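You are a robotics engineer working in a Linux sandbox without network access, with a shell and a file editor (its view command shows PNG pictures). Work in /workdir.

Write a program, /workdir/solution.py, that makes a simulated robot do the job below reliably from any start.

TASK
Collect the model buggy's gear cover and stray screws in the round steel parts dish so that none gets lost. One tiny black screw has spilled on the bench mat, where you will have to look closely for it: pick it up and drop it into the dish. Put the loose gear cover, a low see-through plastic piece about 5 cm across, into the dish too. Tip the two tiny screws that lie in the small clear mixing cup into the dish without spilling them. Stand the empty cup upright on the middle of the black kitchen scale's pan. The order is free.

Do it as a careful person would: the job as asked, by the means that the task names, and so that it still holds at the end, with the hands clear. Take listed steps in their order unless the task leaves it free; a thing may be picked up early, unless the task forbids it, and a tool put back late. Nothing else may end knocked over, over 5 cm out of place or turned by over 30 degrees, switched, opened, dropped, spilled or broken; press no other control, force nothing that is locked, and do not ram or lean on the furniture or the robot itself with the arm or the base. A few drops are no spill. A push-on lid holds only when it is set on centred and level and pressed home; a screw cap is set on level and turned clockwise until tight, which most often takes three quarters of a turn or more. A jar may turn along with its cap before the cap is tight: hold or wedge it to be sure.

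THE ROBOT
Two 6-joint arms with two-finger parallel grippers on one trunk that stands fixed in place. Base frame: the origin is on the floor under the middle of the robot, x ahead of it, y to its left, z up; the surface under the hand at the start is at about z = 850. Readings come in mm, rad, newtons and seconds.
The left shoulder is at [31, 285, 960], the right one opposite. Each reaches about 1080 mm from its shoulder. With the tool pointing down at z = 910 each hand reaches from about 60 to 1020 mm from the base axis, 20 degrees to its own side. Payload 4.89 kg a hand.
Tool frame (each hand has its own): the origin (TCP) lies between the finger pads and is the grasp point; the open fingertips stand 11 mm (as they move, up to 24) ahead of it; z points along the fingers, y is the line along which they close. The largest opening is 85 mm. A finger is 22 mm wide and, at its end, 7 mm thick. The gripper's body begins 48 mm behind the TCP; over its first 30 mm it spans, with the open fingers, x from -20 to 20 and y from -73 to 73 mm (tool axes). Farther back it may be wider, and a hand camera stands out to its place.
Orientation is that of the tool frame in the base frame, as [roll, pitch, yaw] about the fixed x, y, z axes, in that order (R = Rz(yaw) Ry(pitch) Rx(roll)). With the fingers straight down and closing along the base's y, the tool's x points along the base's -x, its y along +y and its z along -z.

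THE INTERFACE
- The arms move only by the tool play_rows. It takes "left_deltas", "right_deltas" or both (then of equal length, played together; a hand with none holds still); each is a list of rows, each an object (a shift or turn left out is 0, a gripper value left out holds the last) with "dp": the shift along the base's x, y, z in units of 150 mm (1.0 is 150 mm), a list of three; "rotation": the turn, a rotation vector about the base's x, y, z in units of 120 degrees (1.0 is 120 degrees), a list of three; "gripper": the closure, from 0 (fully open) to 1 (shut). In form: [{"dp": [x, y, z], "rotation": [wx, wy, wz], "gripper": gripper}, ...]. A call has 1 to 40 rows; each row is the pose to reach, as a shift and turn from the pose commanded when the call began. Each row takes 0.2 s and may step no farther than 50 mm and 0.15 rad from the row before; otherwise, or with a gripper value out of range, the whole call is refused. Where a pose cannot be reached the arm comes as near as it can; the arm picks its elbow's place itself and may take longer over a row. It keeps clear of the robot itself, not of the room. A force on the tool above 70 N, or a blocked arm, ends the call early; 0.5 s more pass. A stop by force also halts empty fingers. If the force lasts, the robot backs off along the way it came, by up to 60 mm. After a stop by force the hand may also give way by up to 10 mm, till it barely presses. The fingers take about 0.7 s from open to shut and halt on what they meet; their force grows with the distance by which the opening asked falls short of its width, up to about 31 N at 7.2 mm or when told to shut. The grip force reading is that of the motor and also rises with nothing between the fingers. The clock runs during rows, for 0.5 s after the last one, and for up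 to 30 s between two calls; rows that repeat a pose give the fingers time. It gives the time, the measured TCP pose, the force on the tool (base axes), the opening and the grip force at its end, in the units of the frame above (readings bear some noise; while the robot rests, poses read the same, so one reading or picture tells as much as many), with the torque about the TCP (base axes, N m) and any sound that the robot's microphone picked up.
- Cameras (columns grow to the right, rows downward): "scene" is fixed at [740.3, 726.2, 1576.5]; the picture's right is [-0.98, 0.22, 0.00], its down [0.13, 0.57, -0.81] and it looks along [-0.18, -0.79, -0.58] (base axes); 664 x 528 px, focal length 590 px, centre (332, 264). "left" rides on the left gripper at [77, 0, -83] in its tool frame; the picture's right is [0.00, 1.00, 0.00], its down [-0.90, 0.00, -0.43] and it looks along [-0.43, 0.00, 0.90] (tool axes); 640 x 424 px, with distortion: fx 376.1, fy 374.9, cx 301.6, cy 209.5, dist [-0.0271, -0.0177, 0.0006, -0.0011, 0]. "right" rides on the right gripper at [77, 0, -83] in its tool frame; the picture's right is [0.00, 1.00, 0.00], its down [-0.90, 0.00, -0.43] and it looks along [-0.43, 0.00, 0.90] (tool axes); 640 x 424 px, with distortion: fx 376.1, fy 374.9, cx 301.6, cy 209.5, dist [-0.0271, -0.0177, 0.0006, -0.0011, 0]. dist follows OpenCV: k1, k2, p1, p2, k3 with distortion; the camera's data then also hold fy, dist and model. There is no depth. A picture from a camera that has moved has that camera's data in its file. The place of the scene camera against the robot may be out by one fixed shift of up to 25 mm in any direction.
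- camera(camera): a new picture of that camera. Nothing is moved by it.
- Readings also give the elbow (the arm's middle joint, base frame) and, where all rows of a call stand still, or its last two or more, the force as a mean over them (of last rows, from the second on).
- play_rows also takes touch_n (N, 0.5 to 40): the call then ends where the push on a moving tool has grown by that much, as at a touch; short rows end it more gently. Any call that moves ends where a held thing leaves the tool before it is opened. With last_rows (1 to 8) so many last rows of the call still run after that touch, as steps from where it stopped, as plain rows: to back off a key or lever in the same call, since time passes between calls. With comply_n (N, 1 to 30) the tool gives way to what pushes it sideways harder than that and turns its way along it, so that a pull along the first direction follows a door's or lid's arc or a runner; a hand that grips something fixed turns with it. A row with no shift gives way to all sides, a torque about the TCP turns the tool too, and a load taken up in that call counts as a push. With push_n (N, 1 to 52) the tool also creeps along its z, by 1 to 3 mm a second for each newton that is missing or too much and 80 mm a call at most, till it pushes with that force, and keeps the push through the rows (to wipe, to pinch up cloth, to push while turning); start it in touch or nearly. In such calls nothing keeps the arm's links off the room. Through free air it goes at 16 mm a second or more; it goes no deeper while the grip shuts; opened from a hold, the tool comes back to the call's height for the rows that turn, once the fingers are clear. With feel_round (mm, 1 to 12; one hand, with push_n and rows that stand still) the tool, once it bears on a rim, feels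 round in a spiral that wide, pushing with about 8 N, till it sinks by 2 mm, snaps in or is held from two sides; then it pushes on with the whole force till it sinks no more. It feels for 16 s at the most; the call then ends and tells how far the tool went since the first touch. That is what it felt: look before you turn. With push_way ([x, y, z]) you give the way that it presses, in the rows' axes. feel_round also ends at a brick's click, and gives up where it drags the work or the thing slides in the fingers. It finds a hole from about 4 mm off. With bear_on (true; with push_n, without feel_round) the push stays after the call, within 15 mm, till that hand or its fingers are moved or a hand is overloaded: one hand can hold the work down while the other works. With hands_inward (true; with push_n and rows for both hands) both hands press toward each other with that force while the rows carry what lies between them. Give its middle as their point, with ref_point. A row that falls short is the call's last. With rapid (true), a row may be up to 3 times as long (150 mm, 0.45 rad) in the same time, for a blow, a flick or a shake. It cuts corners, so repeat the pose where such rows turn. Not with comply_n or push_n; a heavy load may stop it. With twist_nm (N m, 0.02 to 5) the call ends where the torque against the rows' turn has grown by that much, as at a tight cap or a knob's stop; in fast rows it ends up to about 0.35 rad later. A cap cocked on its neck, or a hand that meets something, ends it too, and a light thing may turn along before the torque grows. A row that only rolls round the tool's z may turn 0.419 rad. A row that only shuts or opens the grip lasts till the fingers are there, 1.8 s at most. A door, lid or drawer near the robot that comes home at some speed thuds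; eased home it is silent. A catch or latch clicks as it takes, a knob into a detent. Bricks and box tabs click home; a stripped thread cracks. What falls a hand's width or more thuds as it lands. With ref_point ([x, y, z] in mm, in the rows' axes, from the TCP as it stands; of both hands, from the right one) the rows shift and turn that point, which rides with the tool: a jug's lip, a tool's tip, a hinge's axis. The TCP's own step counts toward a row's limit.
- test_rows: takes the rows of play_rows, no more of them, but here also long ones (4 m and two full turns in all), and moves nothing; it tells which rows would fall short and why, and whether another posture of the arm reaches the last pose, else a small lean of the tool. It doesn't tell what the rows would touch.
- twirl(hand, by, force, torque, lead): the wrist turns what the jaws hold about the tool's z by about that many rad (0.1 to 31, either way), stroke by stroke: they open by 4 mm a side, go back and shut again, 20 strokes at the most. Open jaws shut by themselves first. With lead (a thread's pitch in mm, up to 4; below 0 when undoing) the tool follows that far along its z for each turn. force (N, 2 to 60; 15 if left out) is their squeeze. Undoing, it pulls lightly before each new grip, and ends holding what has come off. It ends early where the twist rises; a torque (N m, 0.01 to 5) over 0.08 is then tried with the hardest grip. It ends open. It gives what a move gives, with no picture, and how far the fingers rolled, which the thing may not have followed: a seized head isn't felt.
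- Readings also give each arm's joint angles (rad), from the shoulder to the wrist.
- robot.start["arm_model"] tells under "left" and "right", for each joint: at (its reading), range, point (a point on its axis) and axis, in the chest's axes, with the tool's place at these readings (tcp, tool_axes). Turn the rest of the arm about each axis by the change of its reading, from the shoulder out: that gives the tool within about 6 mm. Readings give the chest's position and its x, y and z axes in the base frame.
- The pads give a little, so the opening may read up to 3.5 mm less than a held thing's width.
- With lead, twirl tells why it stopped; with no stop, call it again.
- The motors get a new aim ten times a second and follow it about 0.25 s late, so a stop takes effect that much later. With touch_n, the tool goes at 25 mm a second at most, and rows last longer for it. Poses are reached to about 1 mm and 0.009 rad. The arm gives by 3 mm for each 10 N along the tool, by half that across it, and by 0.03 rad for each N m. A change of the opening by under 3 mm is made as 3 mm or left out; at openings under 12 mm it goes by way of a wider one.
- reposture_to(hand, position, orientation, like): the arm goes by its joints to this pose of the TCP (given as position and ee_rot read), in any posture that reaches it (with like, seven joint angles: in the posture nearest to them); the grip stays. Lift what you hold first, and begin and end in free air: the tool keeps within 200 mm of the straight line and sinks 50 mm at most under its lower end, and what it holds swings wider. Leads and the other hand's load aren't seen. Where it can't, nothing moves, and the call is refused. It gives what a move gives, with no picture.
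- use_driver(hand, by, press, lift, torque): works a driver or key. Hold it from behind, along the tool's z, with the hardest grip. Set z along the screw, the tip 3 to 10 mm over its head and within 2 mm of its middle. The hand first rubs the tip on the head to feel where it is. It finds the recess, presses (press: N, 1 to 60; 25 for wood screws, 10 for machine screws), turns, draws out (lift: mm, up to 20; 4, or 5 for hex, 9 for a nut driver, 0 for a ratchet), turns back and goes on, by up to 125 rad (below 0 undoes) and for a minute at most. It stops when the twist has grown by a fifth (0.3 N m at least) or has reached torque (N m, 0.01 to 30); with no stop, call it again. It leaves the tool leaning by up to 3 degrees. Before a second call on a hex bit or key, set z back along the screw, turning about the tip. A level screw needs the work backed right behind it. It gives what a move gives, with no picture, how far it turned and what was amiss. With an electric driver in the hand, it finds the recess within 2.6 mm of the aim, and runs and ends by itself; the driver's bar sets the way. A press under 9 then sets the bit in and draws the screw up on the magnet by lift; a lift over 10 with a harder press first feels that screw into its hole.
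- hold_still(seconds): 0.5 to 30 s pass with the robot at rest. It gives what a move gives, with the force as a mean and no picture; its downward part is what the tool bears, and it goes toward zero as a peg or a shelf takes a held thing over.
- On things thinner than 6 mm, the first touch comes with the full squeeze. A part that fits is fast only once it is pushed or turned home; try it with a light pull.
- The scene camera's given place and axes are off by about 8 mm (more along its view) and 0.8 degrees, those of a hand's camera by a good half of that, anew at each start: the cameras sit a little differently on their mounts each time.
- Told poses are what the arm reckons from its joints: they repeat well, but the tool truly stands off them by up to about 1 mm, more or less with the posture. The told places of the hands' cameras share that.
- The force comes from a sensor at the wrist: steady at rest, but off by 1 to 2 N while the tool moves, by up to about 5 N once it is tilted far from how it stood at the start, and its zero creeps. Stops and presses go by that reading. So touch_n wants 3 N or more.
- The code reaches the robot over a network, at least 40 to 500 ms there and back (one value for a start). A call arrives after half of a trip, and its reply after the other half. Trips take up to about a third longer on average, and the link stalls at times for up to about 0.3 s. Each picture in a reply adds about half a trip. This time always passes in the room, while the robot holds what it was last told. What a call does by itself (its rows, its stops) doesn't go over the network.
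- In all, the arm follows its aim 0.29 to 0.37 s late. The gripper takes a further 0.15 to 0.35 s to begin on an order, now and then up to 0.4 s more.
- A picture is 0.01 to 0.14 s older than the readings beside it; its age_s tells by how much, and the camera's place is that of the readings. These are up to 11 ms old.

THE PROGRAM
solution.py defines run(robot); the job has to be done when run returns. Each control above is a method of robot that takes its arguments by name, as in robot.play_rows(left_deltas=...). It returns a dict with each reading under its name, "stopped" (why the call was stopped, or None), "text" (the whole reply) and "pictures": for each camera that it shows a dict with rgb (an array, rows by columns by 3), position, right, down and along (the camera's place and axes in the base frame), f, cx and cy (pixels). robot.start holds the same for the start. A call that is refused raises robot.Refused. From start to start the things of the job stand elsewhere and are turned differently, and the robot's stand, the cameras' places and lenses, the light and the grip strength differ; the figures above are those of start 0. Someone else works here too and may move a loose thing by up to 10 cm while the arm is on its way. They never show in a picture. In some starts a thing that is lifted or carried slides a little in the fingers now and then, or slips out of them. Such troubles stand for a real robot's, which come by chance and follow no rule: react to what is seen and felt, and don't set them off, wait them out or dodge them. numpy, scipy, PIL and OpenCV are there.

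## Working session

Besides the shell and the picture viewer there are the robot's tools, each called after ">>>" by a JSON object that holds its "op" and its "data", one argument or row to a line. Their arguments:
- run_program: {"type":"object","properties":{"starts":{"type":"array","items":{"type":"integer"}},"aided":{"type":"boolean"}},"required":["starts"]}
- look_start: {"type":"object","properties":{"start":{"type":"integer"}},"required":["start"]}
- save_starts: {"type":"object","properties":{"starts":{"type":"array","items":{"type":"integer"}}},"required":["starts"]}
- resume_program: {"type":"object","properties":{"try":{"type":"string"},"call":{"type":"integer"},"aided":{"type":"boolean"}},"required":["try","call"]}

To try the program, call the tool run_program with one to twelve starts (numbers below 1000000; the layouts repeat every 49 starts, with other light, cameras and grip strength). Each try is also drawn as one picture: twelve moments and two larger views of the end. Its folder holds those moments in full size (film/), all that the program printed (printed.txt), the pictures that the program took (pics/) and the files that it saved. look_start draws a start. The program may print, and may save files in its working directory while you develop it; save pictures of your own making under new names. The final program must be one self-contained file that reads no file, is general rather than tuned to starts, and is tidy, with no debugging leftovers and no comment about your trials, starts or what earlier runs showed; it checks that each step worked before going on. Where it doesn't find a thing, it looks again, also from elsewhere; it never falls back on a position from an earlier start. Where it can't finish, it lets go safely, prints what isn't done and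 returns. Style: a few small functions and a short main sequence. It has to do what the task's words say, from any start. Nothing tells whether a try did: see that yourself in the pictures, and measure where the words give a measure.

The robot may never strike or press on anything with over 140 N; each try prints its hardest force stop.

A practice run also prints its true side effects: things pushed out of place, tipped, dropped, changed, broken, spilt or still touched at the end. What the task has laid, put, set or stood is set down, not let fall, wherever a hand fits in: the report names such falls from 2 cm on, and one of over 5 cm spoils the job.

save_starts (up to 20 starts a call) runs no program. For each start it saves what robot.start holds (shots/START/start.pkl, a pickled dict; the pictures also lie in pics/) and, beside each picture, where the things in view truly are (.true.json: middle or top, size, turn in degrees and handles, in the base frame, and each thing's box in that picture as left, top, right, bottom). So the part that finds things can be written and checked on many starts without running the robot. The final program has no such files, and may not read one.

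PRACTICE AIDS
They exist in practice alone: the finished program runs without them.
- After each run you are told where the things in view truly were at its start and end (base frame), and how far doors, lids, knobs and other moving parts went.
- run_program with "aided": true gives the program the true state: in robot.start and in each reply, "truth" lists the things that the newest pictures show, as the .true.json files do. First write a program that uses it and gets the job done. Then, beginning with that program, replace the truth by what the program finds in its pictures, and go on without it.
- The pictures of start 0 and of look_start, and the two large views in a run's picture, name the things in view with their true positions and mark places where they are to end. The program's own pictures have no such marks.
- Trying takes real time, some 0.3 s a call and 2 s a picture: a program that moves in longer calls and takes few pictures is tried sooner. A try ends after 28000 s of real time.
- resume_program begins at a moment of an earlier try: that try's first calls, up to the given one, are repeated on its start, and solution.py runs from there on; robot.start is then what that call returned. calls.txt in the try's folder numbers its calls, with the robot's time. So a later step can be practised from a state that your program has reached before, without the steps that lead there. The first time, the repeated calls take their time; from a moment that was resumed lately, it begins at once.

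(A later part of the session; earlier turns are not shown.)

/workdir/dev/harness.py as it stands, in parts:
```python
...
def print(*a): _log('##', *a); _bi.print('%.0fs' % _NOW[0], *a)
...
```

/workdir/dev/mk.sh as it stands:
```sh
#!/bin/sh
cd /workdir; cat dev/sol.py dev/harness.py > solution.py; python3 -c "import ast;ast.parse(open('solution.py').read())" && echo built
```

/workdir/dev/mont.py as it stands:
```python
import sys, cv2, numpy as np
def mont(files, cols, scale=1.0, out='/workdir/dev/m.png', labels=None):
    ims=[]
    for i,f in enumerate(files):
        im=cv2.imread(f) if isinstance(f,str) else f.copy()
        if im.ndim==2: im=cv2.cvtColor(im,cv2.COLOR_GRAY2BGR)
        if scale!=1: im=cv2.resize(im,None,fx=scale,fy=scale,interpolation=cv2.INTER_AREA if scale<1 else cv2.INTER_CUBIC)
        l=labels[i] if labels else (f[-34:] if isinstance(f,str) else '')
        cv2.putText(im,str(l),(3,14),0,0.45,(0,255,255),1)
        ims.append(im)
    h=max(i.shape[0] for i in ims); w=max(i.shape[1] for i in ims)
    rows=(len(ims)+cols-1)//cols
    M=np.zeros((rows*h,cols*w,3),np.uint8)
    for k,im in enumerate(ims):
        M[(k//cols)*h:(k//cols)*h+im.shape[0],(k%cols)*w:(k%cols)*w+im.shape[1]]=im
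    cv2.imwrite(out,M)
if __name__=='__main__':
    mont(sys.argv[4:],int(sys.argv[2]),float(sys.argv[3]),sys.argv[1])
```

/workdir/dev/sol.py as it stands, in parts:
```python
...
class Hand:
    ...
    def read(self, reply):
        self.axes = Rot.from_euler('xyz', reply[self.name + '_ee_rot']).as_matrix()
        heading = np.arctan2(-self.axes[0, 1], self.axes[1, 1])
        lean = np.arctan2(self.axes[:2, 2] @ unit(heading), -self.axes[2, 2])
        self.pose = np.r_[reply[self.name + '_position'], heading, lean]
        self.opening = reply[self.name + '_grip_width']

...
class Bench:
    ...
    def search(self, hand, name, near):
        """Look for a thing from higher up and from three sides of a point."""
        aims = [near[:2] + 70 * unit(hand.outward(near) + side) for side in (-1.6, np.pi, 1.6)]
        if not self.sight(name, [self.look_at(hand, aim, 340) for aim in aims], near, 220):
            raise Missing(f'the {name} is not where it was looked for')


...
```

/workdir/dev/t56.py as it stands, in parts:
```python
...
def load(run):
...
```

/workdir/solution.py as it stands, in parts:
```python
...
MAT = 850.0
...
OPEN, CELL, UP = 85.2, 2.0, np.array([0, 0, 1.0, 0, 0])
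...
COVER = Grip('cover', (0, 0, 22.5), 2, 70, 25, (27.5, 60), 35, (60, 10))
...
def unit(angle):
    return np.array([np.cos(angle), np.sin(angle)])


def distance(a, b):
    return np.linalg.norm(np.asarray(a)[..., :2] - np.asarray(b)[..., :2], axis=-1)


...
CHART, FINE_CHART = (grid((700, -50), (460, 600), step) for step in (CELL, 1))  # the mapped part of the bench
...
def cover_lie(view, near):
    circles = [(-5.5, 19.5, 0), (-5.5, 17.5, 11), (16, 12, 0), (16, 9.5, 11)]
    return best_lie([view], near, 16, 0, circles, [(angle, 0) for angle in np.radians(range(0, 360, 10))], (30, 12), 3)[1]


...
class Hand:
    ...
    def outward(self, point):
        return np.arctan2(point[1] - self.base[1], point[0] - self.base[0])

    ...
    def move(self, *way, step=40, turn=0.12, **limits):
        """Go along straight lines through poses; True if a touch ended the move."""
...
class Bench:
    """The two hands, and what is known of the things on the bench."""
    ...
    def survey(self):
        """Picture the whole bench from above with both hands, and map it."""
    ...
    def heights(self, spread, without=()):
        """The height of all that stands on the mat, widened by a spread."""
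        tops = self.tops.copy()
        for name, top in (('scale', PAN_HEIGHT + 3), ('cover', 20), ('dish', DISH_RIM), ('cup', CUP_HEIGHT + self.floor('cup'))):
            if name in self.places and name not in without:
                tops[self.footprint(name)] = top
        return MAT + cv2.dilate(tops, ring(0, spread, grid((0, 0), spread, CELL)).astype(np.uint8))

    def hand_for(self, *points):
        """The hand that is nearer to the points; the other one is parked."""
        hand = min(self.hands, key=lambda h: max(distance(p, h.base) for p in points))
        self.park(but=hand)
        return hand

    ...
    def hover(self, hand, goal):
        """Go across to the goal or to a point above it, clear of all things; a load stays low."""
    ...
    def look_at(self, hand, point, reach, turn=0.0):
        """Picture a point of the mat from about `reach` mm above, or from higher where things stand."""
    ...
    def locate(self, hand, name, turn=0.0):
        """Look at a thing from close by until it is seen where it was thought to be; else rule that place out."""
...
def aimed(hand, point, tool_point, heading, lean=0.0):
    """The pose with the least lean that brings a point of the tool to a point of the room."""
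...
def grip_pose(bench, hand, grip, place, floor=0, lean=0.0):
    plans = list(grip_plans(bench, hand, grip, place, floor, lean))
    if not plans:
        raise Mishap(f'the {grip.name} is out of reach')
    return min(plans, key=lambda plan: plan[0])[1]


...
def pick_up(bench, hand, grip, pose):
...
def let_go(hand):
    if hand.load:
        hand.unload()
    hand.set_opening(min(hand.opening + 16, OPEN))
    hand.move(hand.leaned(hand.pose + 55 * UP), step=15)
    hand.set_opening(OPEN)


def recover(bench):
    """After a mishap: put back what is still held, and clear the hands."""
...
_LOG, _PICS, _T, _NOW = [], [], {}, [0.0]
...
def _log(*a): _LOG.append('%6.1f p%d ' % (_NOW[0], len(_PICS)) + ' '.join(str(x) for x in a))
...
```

```bash
cd /workdir; grep -n "" runs/036_start57/log.txt | cut -c1-220 | sed -n 30,75p; grep -n -i -E "27[0-9]\.|26[0-9]\." runs/036_start57/calls.txt | cut -c1-260 | head -30
```

```text
30: 237.0 p38 cup lie floor 18 0.56 [609.1 190.9   0. ] 0 err [ 0.1 -0.1] true {'tilt': 0, 'yaw': -81.0}
31: 237.0 p38 floor 16 ['0.00', '-0.00', '-0.00']
32: 244.6 p39 find dish 1 [ 646. -196.    0.] score 0.79 err [ 0. -1.]
33: 244.6 p39 floor 64 [20.5  8. ] [ 13.5 -16.5] [  3. -52.] ['0.27', '0.26', '0.18']
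34: 251.2 p40 find cover 1 [1006.    16.     0.3] score 0.79 err [ 4. -6.]
35: 251.2 p40 cover lie [1003.    22.     1.7] err [1. 0.] angle err 0
36: 251.2 p40 grip pose cover right [ 646. -196.  888.    1.    0.] turn -20 [-20, -20, -20, -20]
37: 251.2 p40 grip pose cover right [1000.   18.  876.   55.   40.] turn 30 [7, 7, 7, 7]
38: 262.8 p40 grip 25 32.1
39: 264.9 p40 detour [999.1  17. ] [741.8 -82.2] [ 684.4 -181.3]
40: 271.7 p40 STOP stopped in row 3 (right hand): the held thing left the tool; the commanded pose is now the measured one [259.4, 539.4, 1200.4] [684.7, -181.9, 989.8]
41: 271.7 p40 ## collect_cover: the cover slipped out of the fingers
42: 273.5 p40 SOUND thud, thud
43: 273.5 p40 grip 38.8 39.2
44: 280.6 p41 find dish 1 [ 646. -196.    0.] score 0.78 err [ 0. -1.]
45: 280.6 p41 cover in dish False
46: 285.2 p42 cover in dish False
47: 290.9 p43 cover in dish False
48: 295.4 p44 find cover 1 None score 0.30 err None
49: 307.4 p47 find cover 3 None score 0.45 err None
50: 307.4 p47 ## collect_cover: the cover is not seen where it was thought to be
51: 338.1 p59 mount [ 2.5  2.7 -0.4 -2.5  3.   0.8]
52: 369.6 p71 mount [-1.9  1.5 -5.7 -2.4 -0.   1.4]
53: 369.6 p71 find dish 24 [ 644. -196.    0.] score 0.88 err [-2. -1.]
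54: 369.6 p71 find scale 24 [588. 190.   0.] score 0.90 err [-2.  0.]
55: 369.6 p71 find cover 24 None score 0.26 err None
56: 369.6 p71 ## collect_cover: the cover was not found
57: 414.7 p83 mount [ 2.3  3.2 -0.3 -1.9  3.2  1.1]
58: 445.5 p95 mount [-1.9  1.9 -5.3 -2.2  0.2  1. ]
59: 445.5 p95 find dish 24 [ 644. -194.    0.] score 0.88 err [-2.  1.]
60: 445.5 p95 find scale 24 [588. 190.   0.] score 0.90 err [-2.  0.]
61: 445.5 p95 find cover 24 [1090.  -626.     0.5] score 0.46 err [1540.  311.]
62: 470.6 p96 find cover 1 None score 0.41 err None
63: 484.0 p99 find cover 3 None score 0.42 err None
64: 484.0 p99 ## collect_cover: the cover is not seen where it was thought to be
65: 516.6 p111 mount [ 2.1  2.8 -0.5 -2.1  3.5  1.1]
66: 547.4 p123 mount [-2.   2.  -5.5 -2.4  0.3  1.2]
67: 547.4 p123 find dish 24 [ 644. -194.    0.] score 0.89 err [-2.  1.]
68: 547.4 p123 find scale 24 [588. 190.   0.] score 0.90 err [-2.  0.]
69: 547.4 p123 find cover 24 None score 0.40 err None
70: 547.4 p123 ## collect_cover: the cover was not found
71: 590.8 p135 mount [ 1.9  3.  -0.5 -1.8  3.5  1. ]
72: 621.3 p147 mount [-2.4  2.3 -5.3 -2.1  0.4  1.3]
73: 621.3 p147 find dish 24 [ 644. -196.    0.] score 0.88 err [-2. -1.]
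74: 621.3 p147 find scale 24 [588. 190.   0.] score 0.90 err [-2.  0.]
75: 621.3 p147 find cover 24 [1088.  -626.     0.5] score 0.47 err [1538.  311.]
134:134 262.8 s play_rows
135:135 264.9 s play_rows
136:136 266.2 s play_rows
137:137 270.4 s play_rows
138:138 271.7 s play_rows
139:139 273.5 s play_rows
140:140 275.3 s play_rows
141:141 277.7 s play_rows
142:142 279.4 s play_rows
788:788 1260.3 s play_rows
789:789 1262.5 s play_rows
790:790 1262.6 s camera
791:791 1265.4 s play_rows
792:792 1265.5 s camera
793:793 1267.7 s play_rows
794:794 1267.8 s camera
795:795 1269.6 s play_rows
796:796 1269.7 s camera
797:797 1273.1 s play_rows
798:798 1273.2 s camera
799:799 1275.1 s play_rows
800:800 1275.2 s camera
801:801 1276.8 s play_rows
802:802 1276.9 s camera
803:803 1278.4 s play_rows
804:804 1278.5 s camera
```

View /workdir/runs/036_start57/film.png

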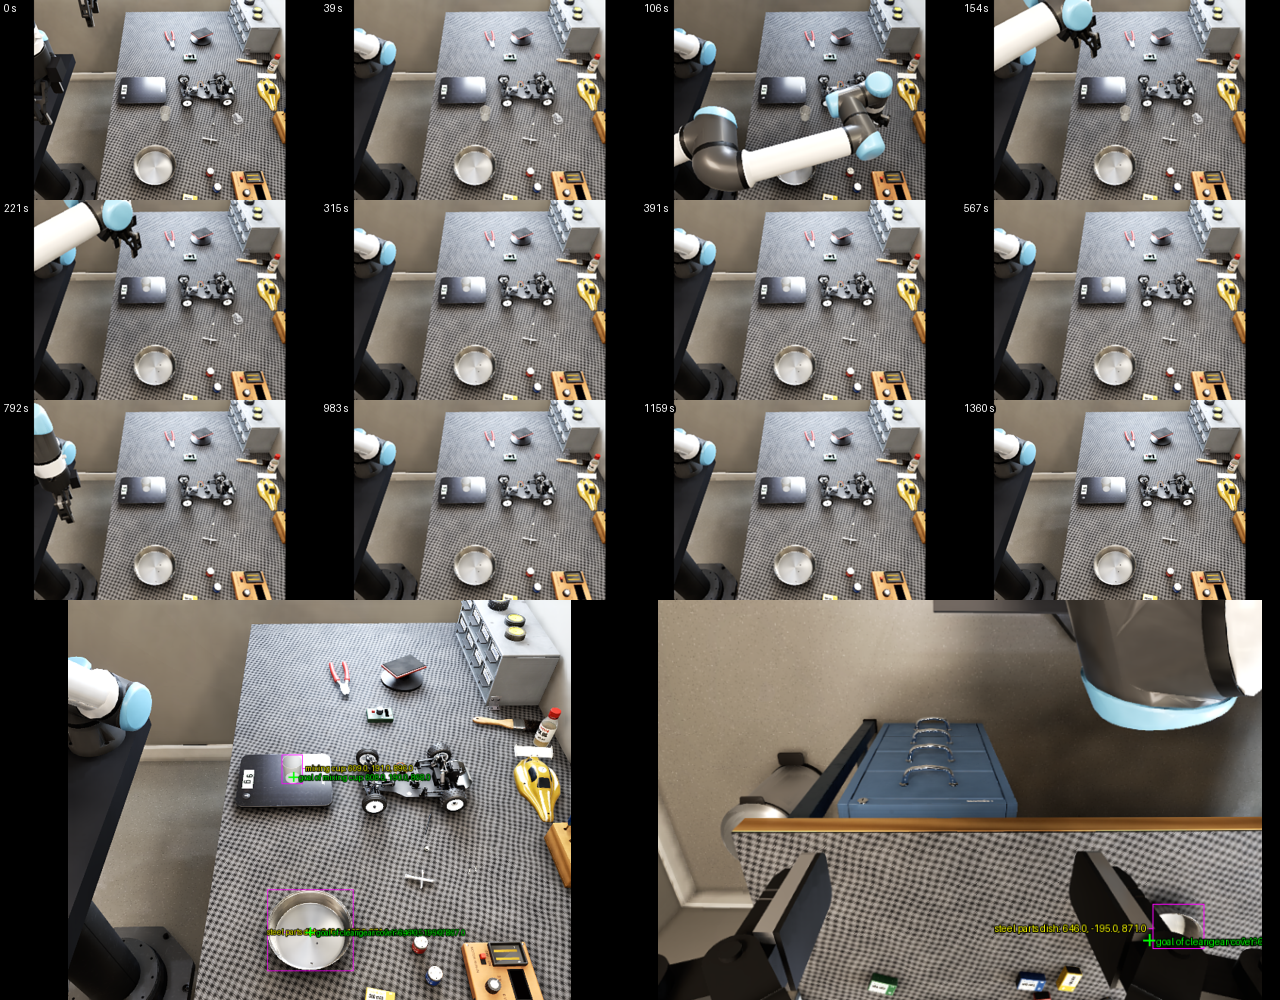

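```bash
cd /workdir; for s in 74 84 52 83; do echo == $s; grep -B6 -A6 -E "slipped|does not stand" runs/036_start$s/log.txt | cut -c1-220; done; grep -l "slipped" runs/*/printed.txt | while read f; do echo $f; grep slipped $f | head -3; done | tail -80
```

```text
== 74
 254.4 p40 grip pose cover right [ 968. -165.  876.   26.    9.] turn 10 [-25, -56, -76, -118]
 271.9 p40 grip 25 45.2
 273.8 p40 detour [ 967.9 -165. ] [ 764.9 -162.6] [ 562.  -210.1]
 281.9 p41 find dish 1 [ 526. -228.    0.] score 0.46 err [-1. -2.]
 281.9 p41 grip pose cover right [ 518. -241.  890.   21.    9.] turn 0 [-20, -20, -20, -20]
 284.9 p41 STOP stopped in row 5 (right hand): the held thing left the tool; the commanded pose is now the measured one [259.5, 539.5, 1200.0] [531.8, -230.7, 948.0]
 284.9 p41 ## collect_cover: the cover slipped out of the fingers
 286.6 p41 grip 38.8 38.8
 293.4 p42 find dish 1 [ 526. -228.    0.] score 0.71 err [-1. -2.]
 293.4 p42 cover in dish True
 302.6 p44 find scale 2 [590. 190.   0.] score 0.96 err [0. 0.]
 313.9 p46 cup lie floor 18 0.59 [607.3 191.1   0. ] 0 err [0.3 1.1] true {'tilt': 0, 'yaw': 73.0}
 313.9 p46 floor 16 ['0.00', '0.00', '-0.00']
== 84
 116.2 p28 touch [927. -93. 870.  41.   5.] [927. -93. 875.  40.   5.]
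 119.7 p28 grip 0 4.4
 121.5 p28 short [927. -93. 882.  40.   5.] [926. -92. 880.  40.   5.]
 121.5 p28 detour [926.4 -92.5] [832.8 -82.3] [ 589.2 -372.1]
 128.4 p29 find dish 1 [ 570. -376.    0.] score 0.67 err [ 0. -3.]
 132.4 p29 STOP stopped in row 6 (right hand): the held thing left the tool; the commanded pose is now the measured one [260.1, 539.3, 1200.3] [601.7, -373.2, 910.8]
 132.4 p29 ## collect_screw: the screw slipped out of the fingers
 134.3 p29 grip 16.0 16.1
 140.7 p30 find dish 1 [ 568. -376.    0.] score 0.80 err [-2. -3.]
 140.7 p30 floor 64 [ 32.5 -42.5] ['0.22', '0.06', '0.03']
 149.5 p32 find scale 2 [590. 138.   0.] score 0.96 err [ 0. -2.]
 157.1 p33 find cup 1 [ 488. -136.    0.] score 0.92 err [-1. -2.]
 157.1 p33 grip pose cup right [ 486. -137.  889.   34.   50.] turn 0 [20, 19, 19, 19]
== 52
 144.4 p28 touch [924.   5. 871.  36.  13.] [924.   5. 875.  37.  13.]
 148.5 p28 grip 0 4.4
 150.4 p28 short [924.   5. 882.  36.  14.] [924.   5. 880.  36.  14.]
 150.4 p28 detour [923.9   5.1] [829.7  33.9] [ 585.5 -187.4]
 157.4 p29 find dish 1 [ 570. -196.    0.] score 0.65 err [ 0. -1.]
 161.6 p29 STOP stopped in row 5 (right hand): the held thing left the tool; the commanded pose is now the measured one [259.5, 539.9, 1200.3] [599.2, -183.3, 914.9]
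 161.6 p29 ## collect_screw: the screw slipped out of the fingers
 163.5 p29 grip 16.0 16.0
 170.2 p30 find dish 1 [ 566. -198.    0.] score 0.77 err [-4. -3.]
 170.2 p30 floor 64 [ 8.5 45.5] ['0.25', '0.03', '0.02']
 178.9 p32 find scale 2 [590. 238.   0.] score 0.95 err [ 0. -2.]
 186.5 p33 find cup 1 [690.  30.   0.] score 0.95 err [-2. -2.]
 186.5 p33 grip pose cup right [688.  29. 889.  36.  50.] turn 0 [20, 20, 20, 20]
== 83
 264.9 p38 cup lie floor 18 0.13 [648.1 195.1   1.7] 84 err [ 96.1 -38.9] true {'tilt': 0, 'yaw': -160.0}
 278.8 p41 find cup 3 None score 0.14 err None
 288.6 p43 cup lie floor 18 0.33 [495.  188.    4.5] 84 err [-57. -46.] true {'tilt': 0, 'yaw': -160.0}
 299.6 p45 cup lie floor 18 0.37 [551. 233.   0.] 0 err [-1. -1.] true {'tilt': 0, 'yaw': -160.0}
 310.8 p47 cup lie floor 18 0.53 [551. 233.   0.] 0 err [-1. -1.] true {'tilt': 0, 'yaw': -160.0}
 310.8 p47 floor 16 ['0.00', '0.00', '0.00']
 310.8 p47 ## empty_cup: the cup does not stand empty on the middle of the pan
 321.2 p49 find scale 2 [590. 190.   0.] score 0.94 err [0. 0.]
 333.7 p51 cup lie floor 18 0.54 [551. 233.   0.] 0 err [-1. -1.] true {'tilt': 0, 'yaw': -160.0}
 333.7 p51 floor 16 ['0.00', '0.00', '0.00']
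 333.7 p51 grip pose cup right [550. 231. 907.  53.  50.] turn 0 [17, 17, 17, 17]
 345.6 p51 grip 37 44.5
 347.7 p51 grip pose cup right [606. 188. 907.  48.  50.] turn 0 [17, 17, 17, 17]
runs/010_start49/printed.txt
200s empty_cup: the cup slipped out of the fingers
236s empty_cup: the cup slipped out of the fingers
runs/010_start50/printed.txt
216s empty_cup: the cup slipped out of the fingers
runs/010_start53/printed.txt
138s collect_screw: the screw slipped out of the fingers
163s collect_screw: the screw slipped out of the fingers
1801s empty_cup: the cup slipped out of the fingers
runs/015_start57/printed.txt
285s collect_cover: the cover slipped out of the fingers
runs/016_start12/printed.txt
355s lean 30 shift -4 theta  -66 FAIL 25.6 the cover slipped out of the fingers
934s lean 30 shift -4 theta  -51 FAIL 21.2 the cover slipped out of the fingers
1111s lean 38 shift +4 theta -111 FAIL 24.8 the cover slipped out of the fingers
runs/017_start57/printed.txt
245s collect_cover: the cover slipped out of the fingers
runs/019_start106/printed.txt
412s x 11.6 true 11.8 lean 10 yaw   32 tilt  74 FAIL 0.0 the screw slipped out of the fingers
846s x 10.6 true 11.0 lean 14 yaw  -74 tilt  74 FAIL 0.0 the screw slipped out of the fingers
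952s x 10.6 true 10.9 lean 12 yaw   60 tilt  74 FAIL 0.0 the screw slipped out of the fingers
runs/019_start52/printed.txt
122s x 9.6 true 10.1 lean 14 yaw   72 tilt  74 FAIL 0.0 the screw slipped out of the fingers
291s x 9.6 true 9.3 lean 8 yaw   48 tilt  74 FAIL 0.0 the screw slipped out of the fingers
1164s x 9.6 true 10.8 lean 17 yaw   73 tilt  74 FAIL 0.0 the screw slipped out of the fingers
runs/024_start101/printed.txt
150s collect_screw: the screw slipped out of the fingers
runs/024_start113/printed.txt
274s collect_cover: the cover slipped out of the fingers
runs/024_start115/printed.txt
118s collect_screw: the screw slipped out of the fingers
runs/026_start23/printed.txt
collect_screw: the screw slipped out of the fingers
runs/026_start24/printed.txt
collect_screw: the screw slipped out of the fingers
collect_screw: the screw slipped out of the fingers
runs/026_start27/printed.txt
collect_screw: the screw slipped out of the fingers
runs/027_start35/printed.txt
collect_screw: the screw slipped out of the fingers
collect_cover: the cover slipped out of the fingers
runs/027_start38/printed.txt
collect_cover: the cover slipped out of the fingers
runs/028_start34/printed.txt
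294s collect_cover: the cover slipped out of the fingers
runs/036_start52/printed.txt
162s collect_screw: the screw slipped out of the fingers
runs/036_start57/printed.txt
272s collect_cover: the cover slipped out of the fingers
runs/036_start74/printed.txt
285s collect_cover: the cover slipped out of the fingers
runs/036_start84/printed.txt
132s collect_screw: the screw slipped out of the fingers
```

```bash
cd /workdir; for d in runs/0{15,17,18,20,21,22,23,24,25,28,29,30,36}_*; do [ -f $d/log.txt ] || continue; python3 - "$d" <<'E'
import sys,re
L=open(sys.argv[1]+'/log.txt').read().split('\n')
for i,l in enumerate(L):
    if re.search(r'grip 25 ',l) or re.search(r'grip 2[0-9] \d',l) and 'cover' in ' '.join(L[i-3:i]):
        gp=[x for x in L[max(i-4,0):i] if 'grip pose cover' in x]; cl=[x for x in L[max(i-5,0):i] if 'cover lie' in x]
        if not gp: continue
        nxt=[x for x in L[i+1:i+8] if 'STOP' in x]
        pose=re.search(r'\[(.*?)\]',gp[-1]).group(1).split()
        ang=None
        if cl: ang=round((float(re.search(r'\[(.*?)\]',cl[-1]).group(1).split()[2])*57.3-float(pose[3])+180)%360-180)
        print(sys.argv[1][5:], 'lean',pose[4],'skew',ang,'w',l.split()[-1], 'SLIP after %.1f at %s'%(float(nxt[0].split()[0])-float(l.split()[0]), nxt[0][-45:]) if nxt else '')
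E
done; cat dev/x_cover.py
```

```text
015_start49 lean 16. skew None w 33.9 
015_start50 lean 17. skew None w 34.4 
015_start53 lean 0. skew None w 35.0 
015_start57 lean 39. skew None w 25.6 
015_start57 lean 28. skew None w 45.6 SLIP after 1.7 at  [994.2, 36.1, 882.9] [260.0, -540.4, 1199.7]
015_start57 lean 30. skew None w 24.8 
015_start57 lean 32. skew None w 25.6 SLIP after 19.4 at [1004.8, 14.9, 876.3] [260.0, -540.4, 1199.7]
015_start57 lean 38. skew None w 24.8 
015_start57 lean 39. skew None w 24.4 
017_start51 lean 25. skew None w 34.7 
017_start52 lean 0. skew None w 34.8 
017_start57 lean 37. skew None w 34.0 SLIP after 2.1 at  [259.4, 539.7, 1199.7] [1000.2, 11.8, 882.6]
017_start57 lean 34. skew None w 49.1 
017_start66 lean 23. skew None w 34.0 
017_start67 lean 21. skew None w 34.3 
023_start51 lean 22. skew -178 w 34.4 
023_start57 lean 40. skew 42 w 33.6 
023_start58 lean 10. skew -16 w 35.2 
023_start59 lean 18. skew -84 w 49.6 
023_start60 lean 0. skew -18 w 35.2 
023_start62 lean 0. skew -34 w 34.9 
023_start64 lean 13. skew -84 w 49.9 
023_start68 lean 0. skew 17 w 34.6 
024_start101 lean 0. skew -3 w 35.1 
024_start106 lean 38. skew 42 w 34.9 
024_start109 lean 0. skew -18 w 36.8 
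024_start113 lean 13. skew -84 w 49.7 SLIP after 6.2 at  [259.6, 539.9, 1199.8] [672.1, -74.8, 957.6]
024_start113 lean 0. skew 1 w 35.3 
024_start115 lean 19. skew 171 w 34.0 
024_start117 lean 0. skew 11 w 34.4 
024_start62 lean 0. skew -34 w 34.9 
025_start100 lean 22. skew 172 w 34.0 
025_start102 lean 0. skew -149 w 35.7 
025_start103 lean 2. skew -57 w 46.7 
025_start104 lean 0. skew -178 w 35.1 
025_start105 lean 18. skew -14 w 34.8 
025_start107 lean 10. skew -16 w 35.5 
025_start108 lean 21. skew -84 w 49.8 
025_start110 lean 0. skew 6 w 34.8 
025_start112 lean 13. skew 179 w 34.8 
025_start114 lean 0. skew 159 w 35.1 
025_start98 lean 15. skew -6 w 35.2 
025_start99 lean 18. skew -33 w 34.9 
028_start34 lean 0. skew -60 w 47.9 SLIP after 6.1 at [259.9, 540.1, 1200.0] [705.6, -271.6, 961.8]
028_start34 lean 0. skew -147 w 35.4 
036_start52 lean 0. skew -3 w 34.8 
036_start57 lean 40. skew 42 w 32.1 SLIP after 8.9 at [259.4, 539.4, 1200.4] [684.7, -181.9, 989.8]
036_start72 lean 0. skew 177 w 35.3 
036_start74 lean 9. skew -128 w 45.2 SLIP after 13.0 at [259.5, 539.5, 1200.0] [531.8, -230.7, 948.0]
036_start83 lean 0. skew -60 w 47.5 
036_start84 lean 14. skew -132 w 35.6 

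def _exp(robot):
    rng = np.random.default_rng(1)
    bench = Bench(robot); bench.survey()
    hand = bench.hand_for(bench.places['cover'])
    bench.locate(hand, 'cover')
    free = ndi.distance_transform_edt(bench.heights(4, without=['cover']) <= MAT + 1) * CELL
    free *= (distance(CHART, hand.base) < 800) & (distance(CHART, hand.base) > 550) & (CHART[..., 0] < 900) & (CHART[..., 0] > 450) & (np.abs(CHART[..., 1]) < 350)
    F = CHART.reshape(-1, 2)[free.argmax()]; print('free', F, free.max())
    def put(h):
        lean = hand.taken_at[4]
        p = aimed(hand, np.r_[F, MAT + 2 + 11 * np.sin(lean)], COVER.point, h, lean)
        set_down(bench, hand, p)
    pick_up(bench, hand, COVER, grip_pose(bench, hand, COVER, bench.places['cover'])); put(hand.outward(F))
    for n in range(48):
        try:
            bench.look_at(hand, bench.places['cover'], 200)
            t = _T['clear gear cover']; c = np.array(t['centre'][:2]); ax = np.radians(t['yaw'] + 47)
            if t['tilt'] > 10: print('tilted', t); break
            bench.places['cover'] = np.r_[c, ax]
            lean = np.radians([30, 38][n % 2]); shift = [-4, 0, 4][n // 2 % 3]
            h = hand.outward(c) + rng.uniform(-0.6, 0.6)
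            pose = aimed(hand, np.r_[c + shift * unit(h), MAT + 2], COVER.point, h, lean)
            pose[:3] += 11 * np.sin(lean) * np.r_[unit(h), 1]
            tag = 'lean %d shift %+d theta %4d' % (round(np.degrees(lean)), shift, (np.degrees(ax - h) + 180) % 360 - 180)
            try:
                pick_up(bench, hand, COVER, pose); w = hand.opening
                hand.move(hand.pose + 40 * UP); print(tag, 'ok', w, hand.opening)
                put(hand.outward(F) + rng.choice([-1.2, 1.2]) * (h - hand.outward(c) < 0 or -1) * (1 if n % 5 else 0.5) * 0.7)
            except Mishap as m:
                print(tag, 'FAIL', hand.opening, m); recover(bench)
                bench.look_at(hand, c, 200); t = _T['clear gear cover']; bench.places['cover'] = np.r_[t['centre'][:2], np.radians(t['yaw'] + 47)]
                pick_up(bench, hand, COVER, grip_pose(bench, hand, COVER, bench.places['cover'])); put(hand.outward(F) + rng.uniform(-1, 1))
        except Mishap as m:
            print('other', m); recover(bench)
_run = _exp
```

```bash
cd /workdir; cat > dev/x_cover2.py <<'E'

def _exp(robot):
    seed = int(abs(robot.start['left_position'][0]) * 10); rng = np.random.default_rng(seed)
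    bench = Bench(robot); bench.survey()
    hand = bench.hand_for(bench.places['cover'])
    bench.places['cover'] = cover_lie(bench.locate(hand, 'cover'), bench.places['cover'])
    free = ndi.distance_transform_edt(bench.heights(4, without=['cover']) <= MAT + 1) * CELL
    free *= (distance(CHART, hand.base) < 800) & (distance(CHART, hand.base) > 550) & (CHART[..., 0] < 900) & (CHART[..., 0] > 450) & (np.abs(CHART[..., 1]) < 350)
    F = CHART.reshape(-1, 2)[free.argmax()]; _log('free', F, free.max()); R = []
    def put(h):
        lean = hand.taken_at[4]
        p = aimed(hand, np.r_[F, MAT + 2 + 11.5 * np.sin(lean)], COVER.point, h, lean)
        hand.move(p + 14 * UP); hand.move(p - 6 * UP, step=2, touch_n=3); let_go(hand)
    def truth():
        for reach in (200, 340):
            _T.pop('clear gear cover', None); bench.look_at(hand, bench.places['cover'], reach)
            if 'clear gear cover' in _T: break
        t = _T['clear gear cover']; return np.array(t['centre'][:2]), np.radians(t['yaw'] + 47), t['tilt']
    pick_up(bench, hand, COVER, grip_pose(bench, hand, COVER, bench.places['cover']))
    bench.hover(hand, aimed(hand, np.r_[F, MAT + 16], COVER.point, hand.outward(F), hand.taken_at[4])); put(hand.outward(F))
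    try:
      for n in range(NTR):
        try:
            c, ax, tilt = truth()
            if tilt > 10: print('tilted', tilt); break
            bench.places['cover'] = np.r_[c, ax]
            if distance(c, F) > 35:
                pick_up(bench, hand, COVER, grip_pose(bench, hand, COVER, np.r_[c - 5.5 * unit(ax), ax]))
                bench.hover(hand, aimed(hand, np.r_[F, MAT + 16], COVER.point, hand.outward(F), hand.taken_at[4])); put(hand.outward(F)); continue
            lean = np.radians(rng.choice([0, 15, 28, 39])); mode = MODES[n % len(MODES)]
            hs = hand.outward(c) + np.radians(np.arange(-50, 51, 2)); want = rng.uniform(25, 90)
            h = hs[np.argmin(np.abs(np.degrees(np.arcsin(np.abs(np.sin(hs - ax)))) - want))]
            pose = aimed(hand, np.r_[c - mode * unit(ax) + rng.normal(0, 1, 2), MAT + 2], COVER.point, h, lean)
            pose[:3] += np.sin(lean) * np.r_[(13 if mode else 15) * unit(h), 11.5]
            rec = dict(mode=mode, lean=round(np.degrees(lean)), skew=round((np.degrees(ax - h) + 180) % 360 - 180), w=None, w2=None, ok=False); R.append(rec)
            try:
                pick_up(bench, hand, COVER, pose); rec['w'] = hand.opening; t0 = _NOW[0]
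                a = np.r_[F, MAT + 62, hand.outward(F) + 0.4, lean / 2]; b = a + np.r_[40 * unit(a[3] + 1.57), 0, -0.8, 0]
                hand.move(a, b, a); hand.move(b); hand.move(a, b); hand.move(a)
                rec['w2'] = hand.opening; rec['ok'] = True
                put(hand.outward(F) + rng.uniform(-0.9, 0.9))
            except Mishap as m:
                rec['why'] = str(m)[:30], round(_NOW[0] - t0, 1) if rec['w'] else 0, hand.opening; recover(bench)
            _log('REC', rec)
        except Mishap as m:
            print('other', m); recover(bench)
    finally:
        _pk.dump(R, open('trials.pkl', 'wb')); print(len(R), 'trials', sum(not r['ok'] for r in R), 'failed')
_run = _exp
NTR, MODES = 40, (0, 5.5)
E
sh dev/mk.sh; cat dev/x_cover2.py >> solution.py
```

```text
built
```

>>> {"op": "run_program", "data": {
  "starts": [52,74,60,62],
  "aided": true
}}

```text
start 52: the program ran to its end; ended at 930 s after 476 calls; force stops 0; side effects: gear cover on the floor; picture: runs/037_start52/film.png
truly, at the start (base frame, mm): steel parts dish middle [570.0, -195.0, 871.0], turned -74.0 degrees; clear gear cover middle [785.0, 60.0, 858.0], turned -132.0 degrees; mixing cup middle [692.0, 32.0, 878.0], turned 54.0 degrees; kitchen scale pan top [608.0, 240.0, 868.0], turned -90.0 degrees; kitchen scale tare button middle [504.0, 185.0, 869.0], slid to -0.0 (shut 0.0, open 2.0); kitchen scale middle [590.0, 240.0, 859.0], turned -90.0 degrees
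truly, at the end (base frame, mm): motor screw middle [923.0, 5.0, 852.0], turned 37.0 degrees; steel parts dish middle [570.0, -195.0, 871.0], turned -74.0 degrees; mixing cup middle [692.0, 32.0, 878.0], turned 54.0 degrees; kitchen scale pan top [608.0, 240.0, 868.0], turned -90.0 degrees; cross wrench middle [865.0, -29.0, 854.0], turned -104.0 degrees; motor shaft middle [840.0, -170.0, 887.0], turned to 0.0 degrees (shut 0.0, open 360.0); brushed motor middle [840.0, -170.0, 866.0], turned -90.0 degrees; pinion gear middle [892.0, 44.0, 854.0], turned 110.0 degrees; body clip middle [970.0, -10.0, 850.0], turned 165.0 degrees; body clip middle [985.0, -4.0, 850.0], turned 169.0 degrees; run-in stand switch middle [941.0, -198.0, 880.0], slid to 0.0 (shut 0.0, open 8.0); motor shaft middle [855.0, -225.0, 887.0], turned to -0.0 degrees (shut 0.0, open 360.0); brushed motor middle [855.0, -225.0, 866.0], turned -90.0 degrees; antenna tube middle [907.0, 111.0, 852.0], turned -111.0 degrees; run-in voltage dial middle [944.0, -249.0, 884.0], turned to 0.0 degrees (shut 0.0, open 90.0); ribbed front wheel middle [790.0, 150.0, 877.0], turned 0.0 degrees
truly, parts that move: kitchen scale tare button slides from 0 (shut) to 2 (open) mm: -0 at the start, -0 to -0 on the way, -0 at the end; steering knuckle turns from -25 (shut) to 25 (open) degrees: -0 at the start, -0 to -0 on the way, -0 at the end; front suspension arm turns from -2 (shut) to 11 (open) degrees: -0.1 at the start, -0.1 to -0.1 on the way, -0.1 at the end; tie rod slides from -7 (shut) to 7 (open) mm: -0 at the start, -0 to -0 on the way, -0 at the end; servo tester switch slides from 0 (shut) to 8 (open) mm: 0 at the start, 0 to 0 on the way, 0 at the end; servo tester knob turns from -70 (shut) to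 70 (open) degrees: -0 at the start, -0 to -0 on the way, -0 at the end; steering bellcrank turns from -25 (shut) to 25 (open) degrees: -0 at the start, -0 to -0 on the way, -0 at the end; front suspension arm turns from -2 (shut) to 11 (open) degrees: -0.1 at the start, -0.1 to -0.1 on the way, -0.1 at the end
212s other the fingers have no sound hold of the cover
230s other the fingers have no sound hold of the cover
250s other the fingers have no sound hold of the cover
270s other the fingers have no sound hold of the cover
290s other the fingers have no sound hold of the cover
310s other the fingers have no sound hold of the cover
330s other the fingers have no sound hold of the cover
349s other the fingers have no sound hold of the cover
369s other the fingers have no sound hold of the cover
389s other the fingers have no sound hold of the cover
409s other the fingers have no sound hold of the cover
428s other the fingers have no sound hold of the cover
449s other the fingers have no sound hold of the cover
468s other the fingers have no sound hold of the cover
488s other the fingers have no sound hold of the cover
508s other the fingers have no sound hold of the cover
528s other the fingers have no sound hold of the cover
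548s other the fingers have no sound hold of the cover
568s other the fingers have no sound hold of the cover
587s other the fingers have no sound hold of the cover
607s other the fingers have no sound hold of the cover
627s other the fingers have no sound hold of the cover
647s other the fingers have no sound hold of the cover
666s other the fingers have no sound hold of the cover
686s other the fingers have no sound hold of the cover
706s other the fingers have no sound hold of the cover
726s other the fingers have no sound hold of the cover
746s other the fingers have no sound hold of the cover
765s other the fingers have no sound hold of the cover
785s other the fingers have no sound hold of the cover
805s other the fingers have no sound hold of the cover
825s other the fingers have no sound hold of the cover
844s other the fingers have no sound hold of the cover
864s other the fingers have no sound hold of the cover
884s other the fingers have no sound hold of the cover
904s other the fingers have no sound hold of the cover
924s other the fingers have no sound hold of the cover
930s 3 trials 2 failed
end 930s 65 pics

start 74: the program ran to its end; ended at 1248 s after 595 calls; force stops 0; side effects: none; picture: runs/037_start74/film.png
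truly, at the start (base frame, mm): steel parts dish middle [527.0, -226.0, 871.0], turned 168.0 degrees; clear gear cover middle [968.0, -163.0, 858.0], turned -145.0 degrees; mixing cup middle [663.0, 37.0, 878.0], turned 64.0 degrees; kitchen scale pan top [608.0, 190.0, 868.0], turned -90.0 degrees; kitchen scale tare button middle [504.0, 135.0, 869.0], slid to -0.0 (shut 0.0, open 2.0)
truly, at the end (base frame, mm): motor screw middle [923.0, -45.0, 852.0], turned 37.0 degrees; steel parts dish middle [527.0, -226.0, 871.0], turned 168.0 degrees; clear gear cover middle [691.0, -72.0, 858.0], turned 2.0 degrees; mixing cup middle [663.0, 37.0, 878.0], turned 64.0 degrees; cover screw middle [661.0, 32.0, 856.0], turned 64.0 degrees; cover screw middle [666.0, 43.0, 856.0], turned 64.0 degrees; kitchen scale pan top [608.0, 190.0, 868.0], turned -90.0 degrees; cross wrench middle [865.0, -79.0, 854.0], turned -104.0 degrees; motor shaft middle [840.0, -220.0, 887.0], turned to 0.0 degrees (shut 0.0, open 360.0); brushed motor middle [840.0, -220.0, 866.0], turned -90.0 degrees; pinion gear middle [892.0, -6.0, 854.0], turned 110.0 degrees; ribbed front wheel middle [790.0, 100.0, 877.0], turned 0.0 degrees; steering knuckle middle [790.0, 109.0, 877.0], turned to -0.0 degrees (shut -25.0, open 25.0); brushed motor middle [855.0, -275.0, 866.0], turned -90.0 degrees; battery pack middle [760.0, -310.0, 858.0], turned -102.0 degrees; tie rod middle [805.0, 132.0, 877.0], slid to -0.0 (shut -7.0, open 7.0)
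truly, parts that move: kitchen scale tare button slides from 0 (shut) to 2 (open) mm: -0 at the start, -0 to -0 on the way, -0 at the end; steering knuckle turns from -25 (shut) to 25 (open) degrees: -0 at the start, -0 to -0 on the way, -0 at the end; servo tester switch slides from 0 (shut) to 8 (open) mm: 0 at the start, 0 to 0 on the way, 0 at the end; servo tester knob turns from -70 (shut) to 70 (open) degrees: -0 at the start, -0 to -0 on the way, -0 at the end; front suspension arm turns from -2 (shut) to 11 (open) degrees: -0.1 at the start, -0.1 to -0.1 on the way, -0.1 at the end; tie rod slides from -7 (shut) to 7 (open) mm: -0 at the start, -0 to -0 on the way, -0 at the end; steering rack slides from -7 (shut) to 7 (open) mm: -0 at the start, -0 to -0 on the way, -0 at the end; steering bellcrank turns from -25 (shut) to 25 (open) degrees: -0 at the start, -0 to -0 on the way, -0 at the end
1247s tilted 170
1247s 34 trials 13 failed
end 1247s 61 pics

start 60: the program ran to its end; ended at 1802 s after 725 calls; force stops 0; side effects: none; picture: runs/037_start60/film.png
truly, at the start (base frame, mm): steel parts dish middle [497.0, -229.0, 871.0], turned -41.0 degrees; clear gear cover middle [816.0, 110.0, 858.0], turned 180.0 degrees; mixing cup middle [534.0, -47.0, 878.0], turned 12.0 degrees; kitchen scale pan top [558.0, 240.0, 868.0], turned -90.0 degrees; kitchen scale tare button middle [454.0, 185.0, 869.0], slid to -0.0 (shut 0.0, open 2.0); kitchen scale middle [540.0, 240.0, 859.0], turned -90.0 degrees; battery pack middle [710.0, -260.0, 858.0], turned -102.0 degrees; front suspension arm middle [736.0, 264.0, 875.0], turned to -0.1 degrees (shut -2.0, open 11.0); battery pack middle [715.0, -330.0, 858.0], turned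 -10.0 degrees; ribbed front wheel middle [738.0, 298.0, 877.0], turned -3.0 degrees; front suspension arm middle [738.0, 187.0, 875.0], turned to -0.1 degrees (shut -2.0, open 11.0); steering knuckle middle [740.0, 159.0, 877.0], turned to -0.0 degrees (shut -25.0, open 25.0); ribbed front wheel middle [740.0, 150.0, 877.0], turned 0.0 degrees; tie rod middle [755.0, 182.0, 877.0], slid to -0.0 (shut -7.0, open 7.0); steering bellcrank middle [764.0, 236.0, 872.0], turned to -0.0 degrees (shut -25.0, open 25.0); steering bellcrank middle [765.0, 216.0, 872.0], turned to -0.0 degrees (shut -25.0, open 25.0)
truly, at the end (base frame, mm): motor screw middle [873.0, 5.0, 852.0], turned 37.0 degrees; steel parts dish middle [497.0, -229.0, 871.0], turned -41.0 degrees; clear gear cover middle [677.0, 21.0, 859.0], turned -151.0 degrees; mixing cup middle [534.0, -47.0, 878.0], turned 13.0 degrees; kitchen scale pan top [558.0, 240.0, 868.0], turned -90.0 degrees; wheel nut middle [740.0, 141.0, 877.0], turned 0.0 degrees; ribbed front wheel middle [740.0, 150.0, 877.0], turned 0.0 degrees; cross wrench middle [815.0, -29.0, 854.0], turned -104.0 degrees; pinion gear middle [842.0, 44.0, 854.0], turned 110.0 degrees; drag link middle [779.0, 207.0, 879.0], slid to -0.0 (shut -6.0, open 6.0); antenna tube middle [857.0, 111.0, 852.0], turned -111.0 degrees; steering bellcrank middle [765.0, 216.0, 872.0], turned to -0.0 degrees (shut -25.0, open 25.0); motor shaft middle [790.0, -170.0, 887.0], turned to 0.0 degrees (shut 0.0, open 360.0); servo horn middle [789.0, 215.0, 873.0], turned to -0.0 degrees (shut -30.0, open 30.0); brushed motor middle [790.0, -170.0, 866.0], turned -90.0 degrees; steering bellcrank middle [764.0, 236.0, 872.0], turned to -0.0 degrees (shut -25.0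, open 25.0)
truly, parts that move: kitchen scale tare button slides from 0 (shut) to 2 (open) mm: -0 at the start, -0 to -0 on the way, -0 at the end; front suspension arm turns from -2 (shut) to 11 (open) degrees: -0.1 at the start, -0.1 to -0.1 on the way, -0.1 at the end; front suspension arm turns from -2 (shut) to 11 (open) degrees: -0.1 at the start, -0.1 to -0.1 on the way, -0.1 at the end; steering knuckle turns from -25 (shut) to 25 (open) degrees: -0 at the start, -0 to -0 on the way, -0 at the end; tie rod slides from -7 (shut) to 7 (open) mm: -0 at the start, -0 to -0 on the way, -0 at the end; steering bellcrank turns from -25 (shut) to 25 (open) degrees: -0 at the start, -0 to -0 on the way, -0 at the end; steering bellcrank turns from -25 (shut) to 25 (open) degrees: -0 at the start, -0 to -0 on the way, -0 at the end; front suspension arm turns from -2 (shut) to 11 (open) degrees: -0.1 at the start, -0.1 to -0.1 on the way, -0.1 at the end
1801s 38 trials 3 failed
end 1801s 65 pics

start 62: the program ran to its end; ended at 1796 s after 706 calls; force stops 0; side effects: none; picture: runs/037_start62/film.png
truly, at the start (base frame, mm): steel parts dish middle [528.0, -293.0, 871.0], turned 107.0 degrees; clear gear cover middle [693.0, -1.0, 858.0], turned -6.0 degrees; mixing cup middle [515.0, -153.0, 878.0], turned 171.0 degrees; kitchen scale pan top [558.0, 140.0, 868.0], turned -90.0 degrees; kitchen scale tare button middle [454.0, 85.0, 869.0], slid to -0.0 (shut 0.0, open 2.0); kitchen scale middle [540.0, 140.0, 859.0], turned -90.0 degrees
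truly, at the end (base frame, mm): motor screw middle [873.0, -95.0, 852.0], turned 37.0 degrees; steel parts dish middle [528.0, -293.0, 871.0], turned 107.0 degrees; clear gear cover middle [652.0, -93.0, 859.0], turned -169.0 degrees; mixing cup middle [513.0, -153.0, 878.0], turned 171.0 degrees; kitchen scale pan top [558.0, 140.0, 868.0], turned -90.0 degrees; wheel nut middle [740.0, 41.0, 877.0], turned 0.0 degrees; ribbed front wheel middle [740.0, 50.0, 877.0], turned 0.0 degrees; steering knuckle middle [740.0, 59.0, 877.0], turned to -0.0 degrees (shut -25.0, open 25.0); cross wrench middle [815.0, -129.0, 854.0], turned -104.0 degrees; front suspension arm middle [738.0, 87.0, 875.0], turned to -0.1 degrees (shut -2.0, open 11.0); pinion gear middle [842.0, -56.0, 854.0], turned 110.0 degrees; tie rod middle [755.0, 82.0, 877.0], slid to -0.0 (shut -7.0, open 7.0); brushed motor middle [790.0, -270.0, 866.0], turned -90.0 degrees; drag link middle [778.0, 107.0, 879.0], slid to -0.0 (shut -6.0, open 6.0); steering bellcrank middle [765.0, 116.0, 872.0], turned to -0.0 degrees (shut -25.0, open 25.0); antenna tube middle [857.0, 11.0, 852.0], turned -111.0 degrees
truly, parts that move: kitchen scale tare button slides from 0 (shut) to 2 (open) mm: -0 at the start, -0 to -0 on the way, -0 at the end; servo tester switch slides from 0 (shut) to 8 (open) mm: 0 at the start, 0 to 0 on the way, 0 at the end; servo tester knob turns from -70 (shut) to 70 (open) degrees: -0 at the start, -0 to -0 on the way, -0 at the end; steering knuckle turns from -25 (shut) to 25 (open) degrees: -0 at the start, -0 to -0 on the way, -0 at the end; front suspension arm turns from -2 (shut) to 11 (open) degrees: -0.1 at the start, -0.1 to -0.1 on the way, -0.1 at the end; steering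 bellcrank turns from -25 (shut) to 25 (open) degrees: -0 at the start, -0 to -0 on the way, -0 at the end; pit stand turntable turns from 0 (shut) to 360 (open) degrees: 30 at the start, 30 to 30 on the way, 30 at the end; tie rod slides from -7 (shut) to 7 (open) mm: -0 at the start, -0 to -0 on the way, -0 at the end
1796s 39 trials 6 failed
end 1796s 65 pics
```

```bash
cd /workdir; cat > dev/c_sum.py <<'E'
import sys,pickle,glob,numpy as np
R=[]
for f in sorted(glob.glob(f'/workdir/runs/{sys.argv[1]}_*/trials.pkl')):
    for i,r in enumerate(pickle.load(open(f,'rb'))): r['s']=f.split('start')[1].split('/')[0]+'#%d'%i; R.append(r)
for mode in sorted({r['mode'] for r in R}):
    for lean in sorted({r['lean'] for r in R}):
        rs=sorted((r for r in R if r['mode']==mode and r['lean']==lean),key=lambda r:abs(r['skew']))
        print(mode,lean,' '.join('%d:%s%s'%(abs(r['skew']),'-' if r['w'] is None else round(r['w']),('>%d'%round(r['w2']) if abs(r['w2']-r['w'])>1 else '') if r['ok'] else 'X(%s %s)'%(r['s'],r.get('why',[0,0])[1])) for r in rs))
E
python3 dev/c_sum.py 037; grep -E "REC|SOUND" runs/037_start52/log.txt | cut -c1-220
```

```text
0 0 30:35 31:35 60:47X(74#26 2.8) 71:48 73:49 77:49 78:49 85:51 95:51 103:50 104:49 121:47 122:47X(74#12 13.6) 125:36>34 129:45X(74#30 1.6) 135:35 142:35>33 143:35
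0 15 29:35 30:36 36:35 37:35>34 50:35 51:35 57:45 63:44 70:48X(52#0 3.8) 93:50>49 114:48 122:46X(74#10 2.4) 128:36
0 28 45:-X(74#0 0) 54:44 64:47X(74#33 4.0) 69:48 71:48X(74#8 4.0) 101:50 105:49X(60#4 11.1) 115:34 125:43>34 127:36 131:36 137:36 138:35 139:36 147:34 156:34
0 39 26:35 36:34 70:48 109:48 121:-X(74#18 0) 122:-X(62#32 0) 122:46 123:44X(74#16 3.3) 128:36 136:35>33 144:36
5.5 0 43:36 46:35 47:35 51:36 61:36 66:48X(74#7 4.5) 69:48 102:49 109:51>49 122:36 123:36 128:36>34 134:35 150:36>34 154:36
5.5 15 41:36 42:34 44:35>33 70:48 106:49 122:34 125:36 129:35 140:37
5.5 28 54:28X(62#21 2.0) 56:-X(62#7 0) 61:-X(52#1 0) 61:-X(62#1 0) 62:-X(74#29 0) 66:-X(62#19 0) 85:49 107:48 107:48 117:46X(60#7 5.8) 124:34 132:36 135:36 139:36 150:36
5.5 39 29:35 59:34 67:-X(60#35 0) 71:-X(74#5 0) 71:48 85:50 109:48X(74#19 2.6) 113:46 116:34>32 117:49 135:36 139:34>33 143:36 143:-X(62#36 0) 145:36 146:36 147:36
 138.8 p26 REC {'mode': 0, 'lean': 15, 'skew': -70, 'w': 48.1, 'w2': None, 'ok': False, 'why': ('the cover slipped out of the f', 3.8, 25.3)}
 158.1 p27 REC {'mode': 5.5, 'lean': 28, 'skew': 61, 'w': None, 'w2': None, 'ok': False, 'why': ('the cover slipped out of the f', 0, 23.9)}
 191.9 p28 SOUND thud
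 195.5 p28 REC {'mode': 0, 'lean': 39, 'skew': 70, 'w': 48.1, 'w2': 47.1, 'ok': True}
```

```bash
cd /workdir; cat dev/ld.py; cat dev/t59.py | head -40; ls runs/*/views.pkl | sed 's/.*start\([0-9]*\).*/\1/' | awk '{print $1%49}' | sort -n | uniq | tr '\n' ' '; ls shots | wc -l; du -sh runs
```

```text
import pickle, numpy as np, sys
sys.path.insert(0,'/workdir/dev')
from mont import mont
f8=lambda x,a,b:(255*np.clip((np.nan_to_num(x)-a)/(b-a),0,1)).astype(np.uint8)
def load7(S,n):
    import os
    if not os.path.exists(f'/workdir/dev/fix_007_start{n}.pkl'):
        import prep; prep.loadc(f'007_start{n}')
    fix=pickle.load(open(f'/workdir/dev/fix_007_start{n}.pkl','rb'))
    V=[]
    for p in pickle.load(open(f'/workdir/runs/007_start{n}/scan.pkl','rb')):
        v=S.View(p,fix[p['hand']],p['width']); v.tag=p['tag']; V.append(v)
    return V
def tru(V,name):
    for v in V:
        for t in v.pic['truth']:
            if t['name']==name: return np.array(t.get('centre',t.get('top')))[:2]
def views(S,run):
    V=[]
    for p in pickle.load(open(f'/workdir/runs/{run}/views.pkl','rb')):
        v=S.View(p['pic'],p['mount'],p['opening'],p['bulk']); v.p=p; V.append(v)
    return V
def col(v,P,h=0): 
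    rgb,ok=v.flat(P,h); return (np.clip(np.exp(rgb)-15,0,255)*ok[...,None]).astype(np.uint8)[...,::-1].copy()
from t56 import *
R=[r for r in load(sys.argv[1]) if r['tilt']<120 and r['lean']>0 and 'start83' not in r['run']]
R.sort(key=lambda r:abs(r['rel']))
ok=[r for r in R if r['ok']]; bad=[r for r in R if not r['ok']]; pad=(-len(ok))%12+12
def t(r):
    im=cv2.cvtColor(tile(r,100),cv2.COLOR_GRAY2BGR); a=np.radians(r['rel']); cv2.line(im,(int(50-36*np.sin(a)),int(50-36*np.cos(a))),(int(50-48*np.sin(a)),int(50-48*np.cos(a))),(0,0,255),2)
    cv2.putText(im,f"{r['tx']} p{r['press']}",(2,97),0,.4,(0,255,0),1); return im
mont([t(r) for r in ok]+[np.zeros((74,74),'u1')]*pad+[t(r) for r in bad],12,1.0,labels=[f"{r['lean']}:{r['w']}" for r in ok]+['']*pad+[f"{r['lean']}:{r['w']}" for r in bad])
0 1 2 3 4 5 6 7 8 9 10 11 12 13 14 15 16 17 18 19 23 25 34 35 20
11G	runs
```

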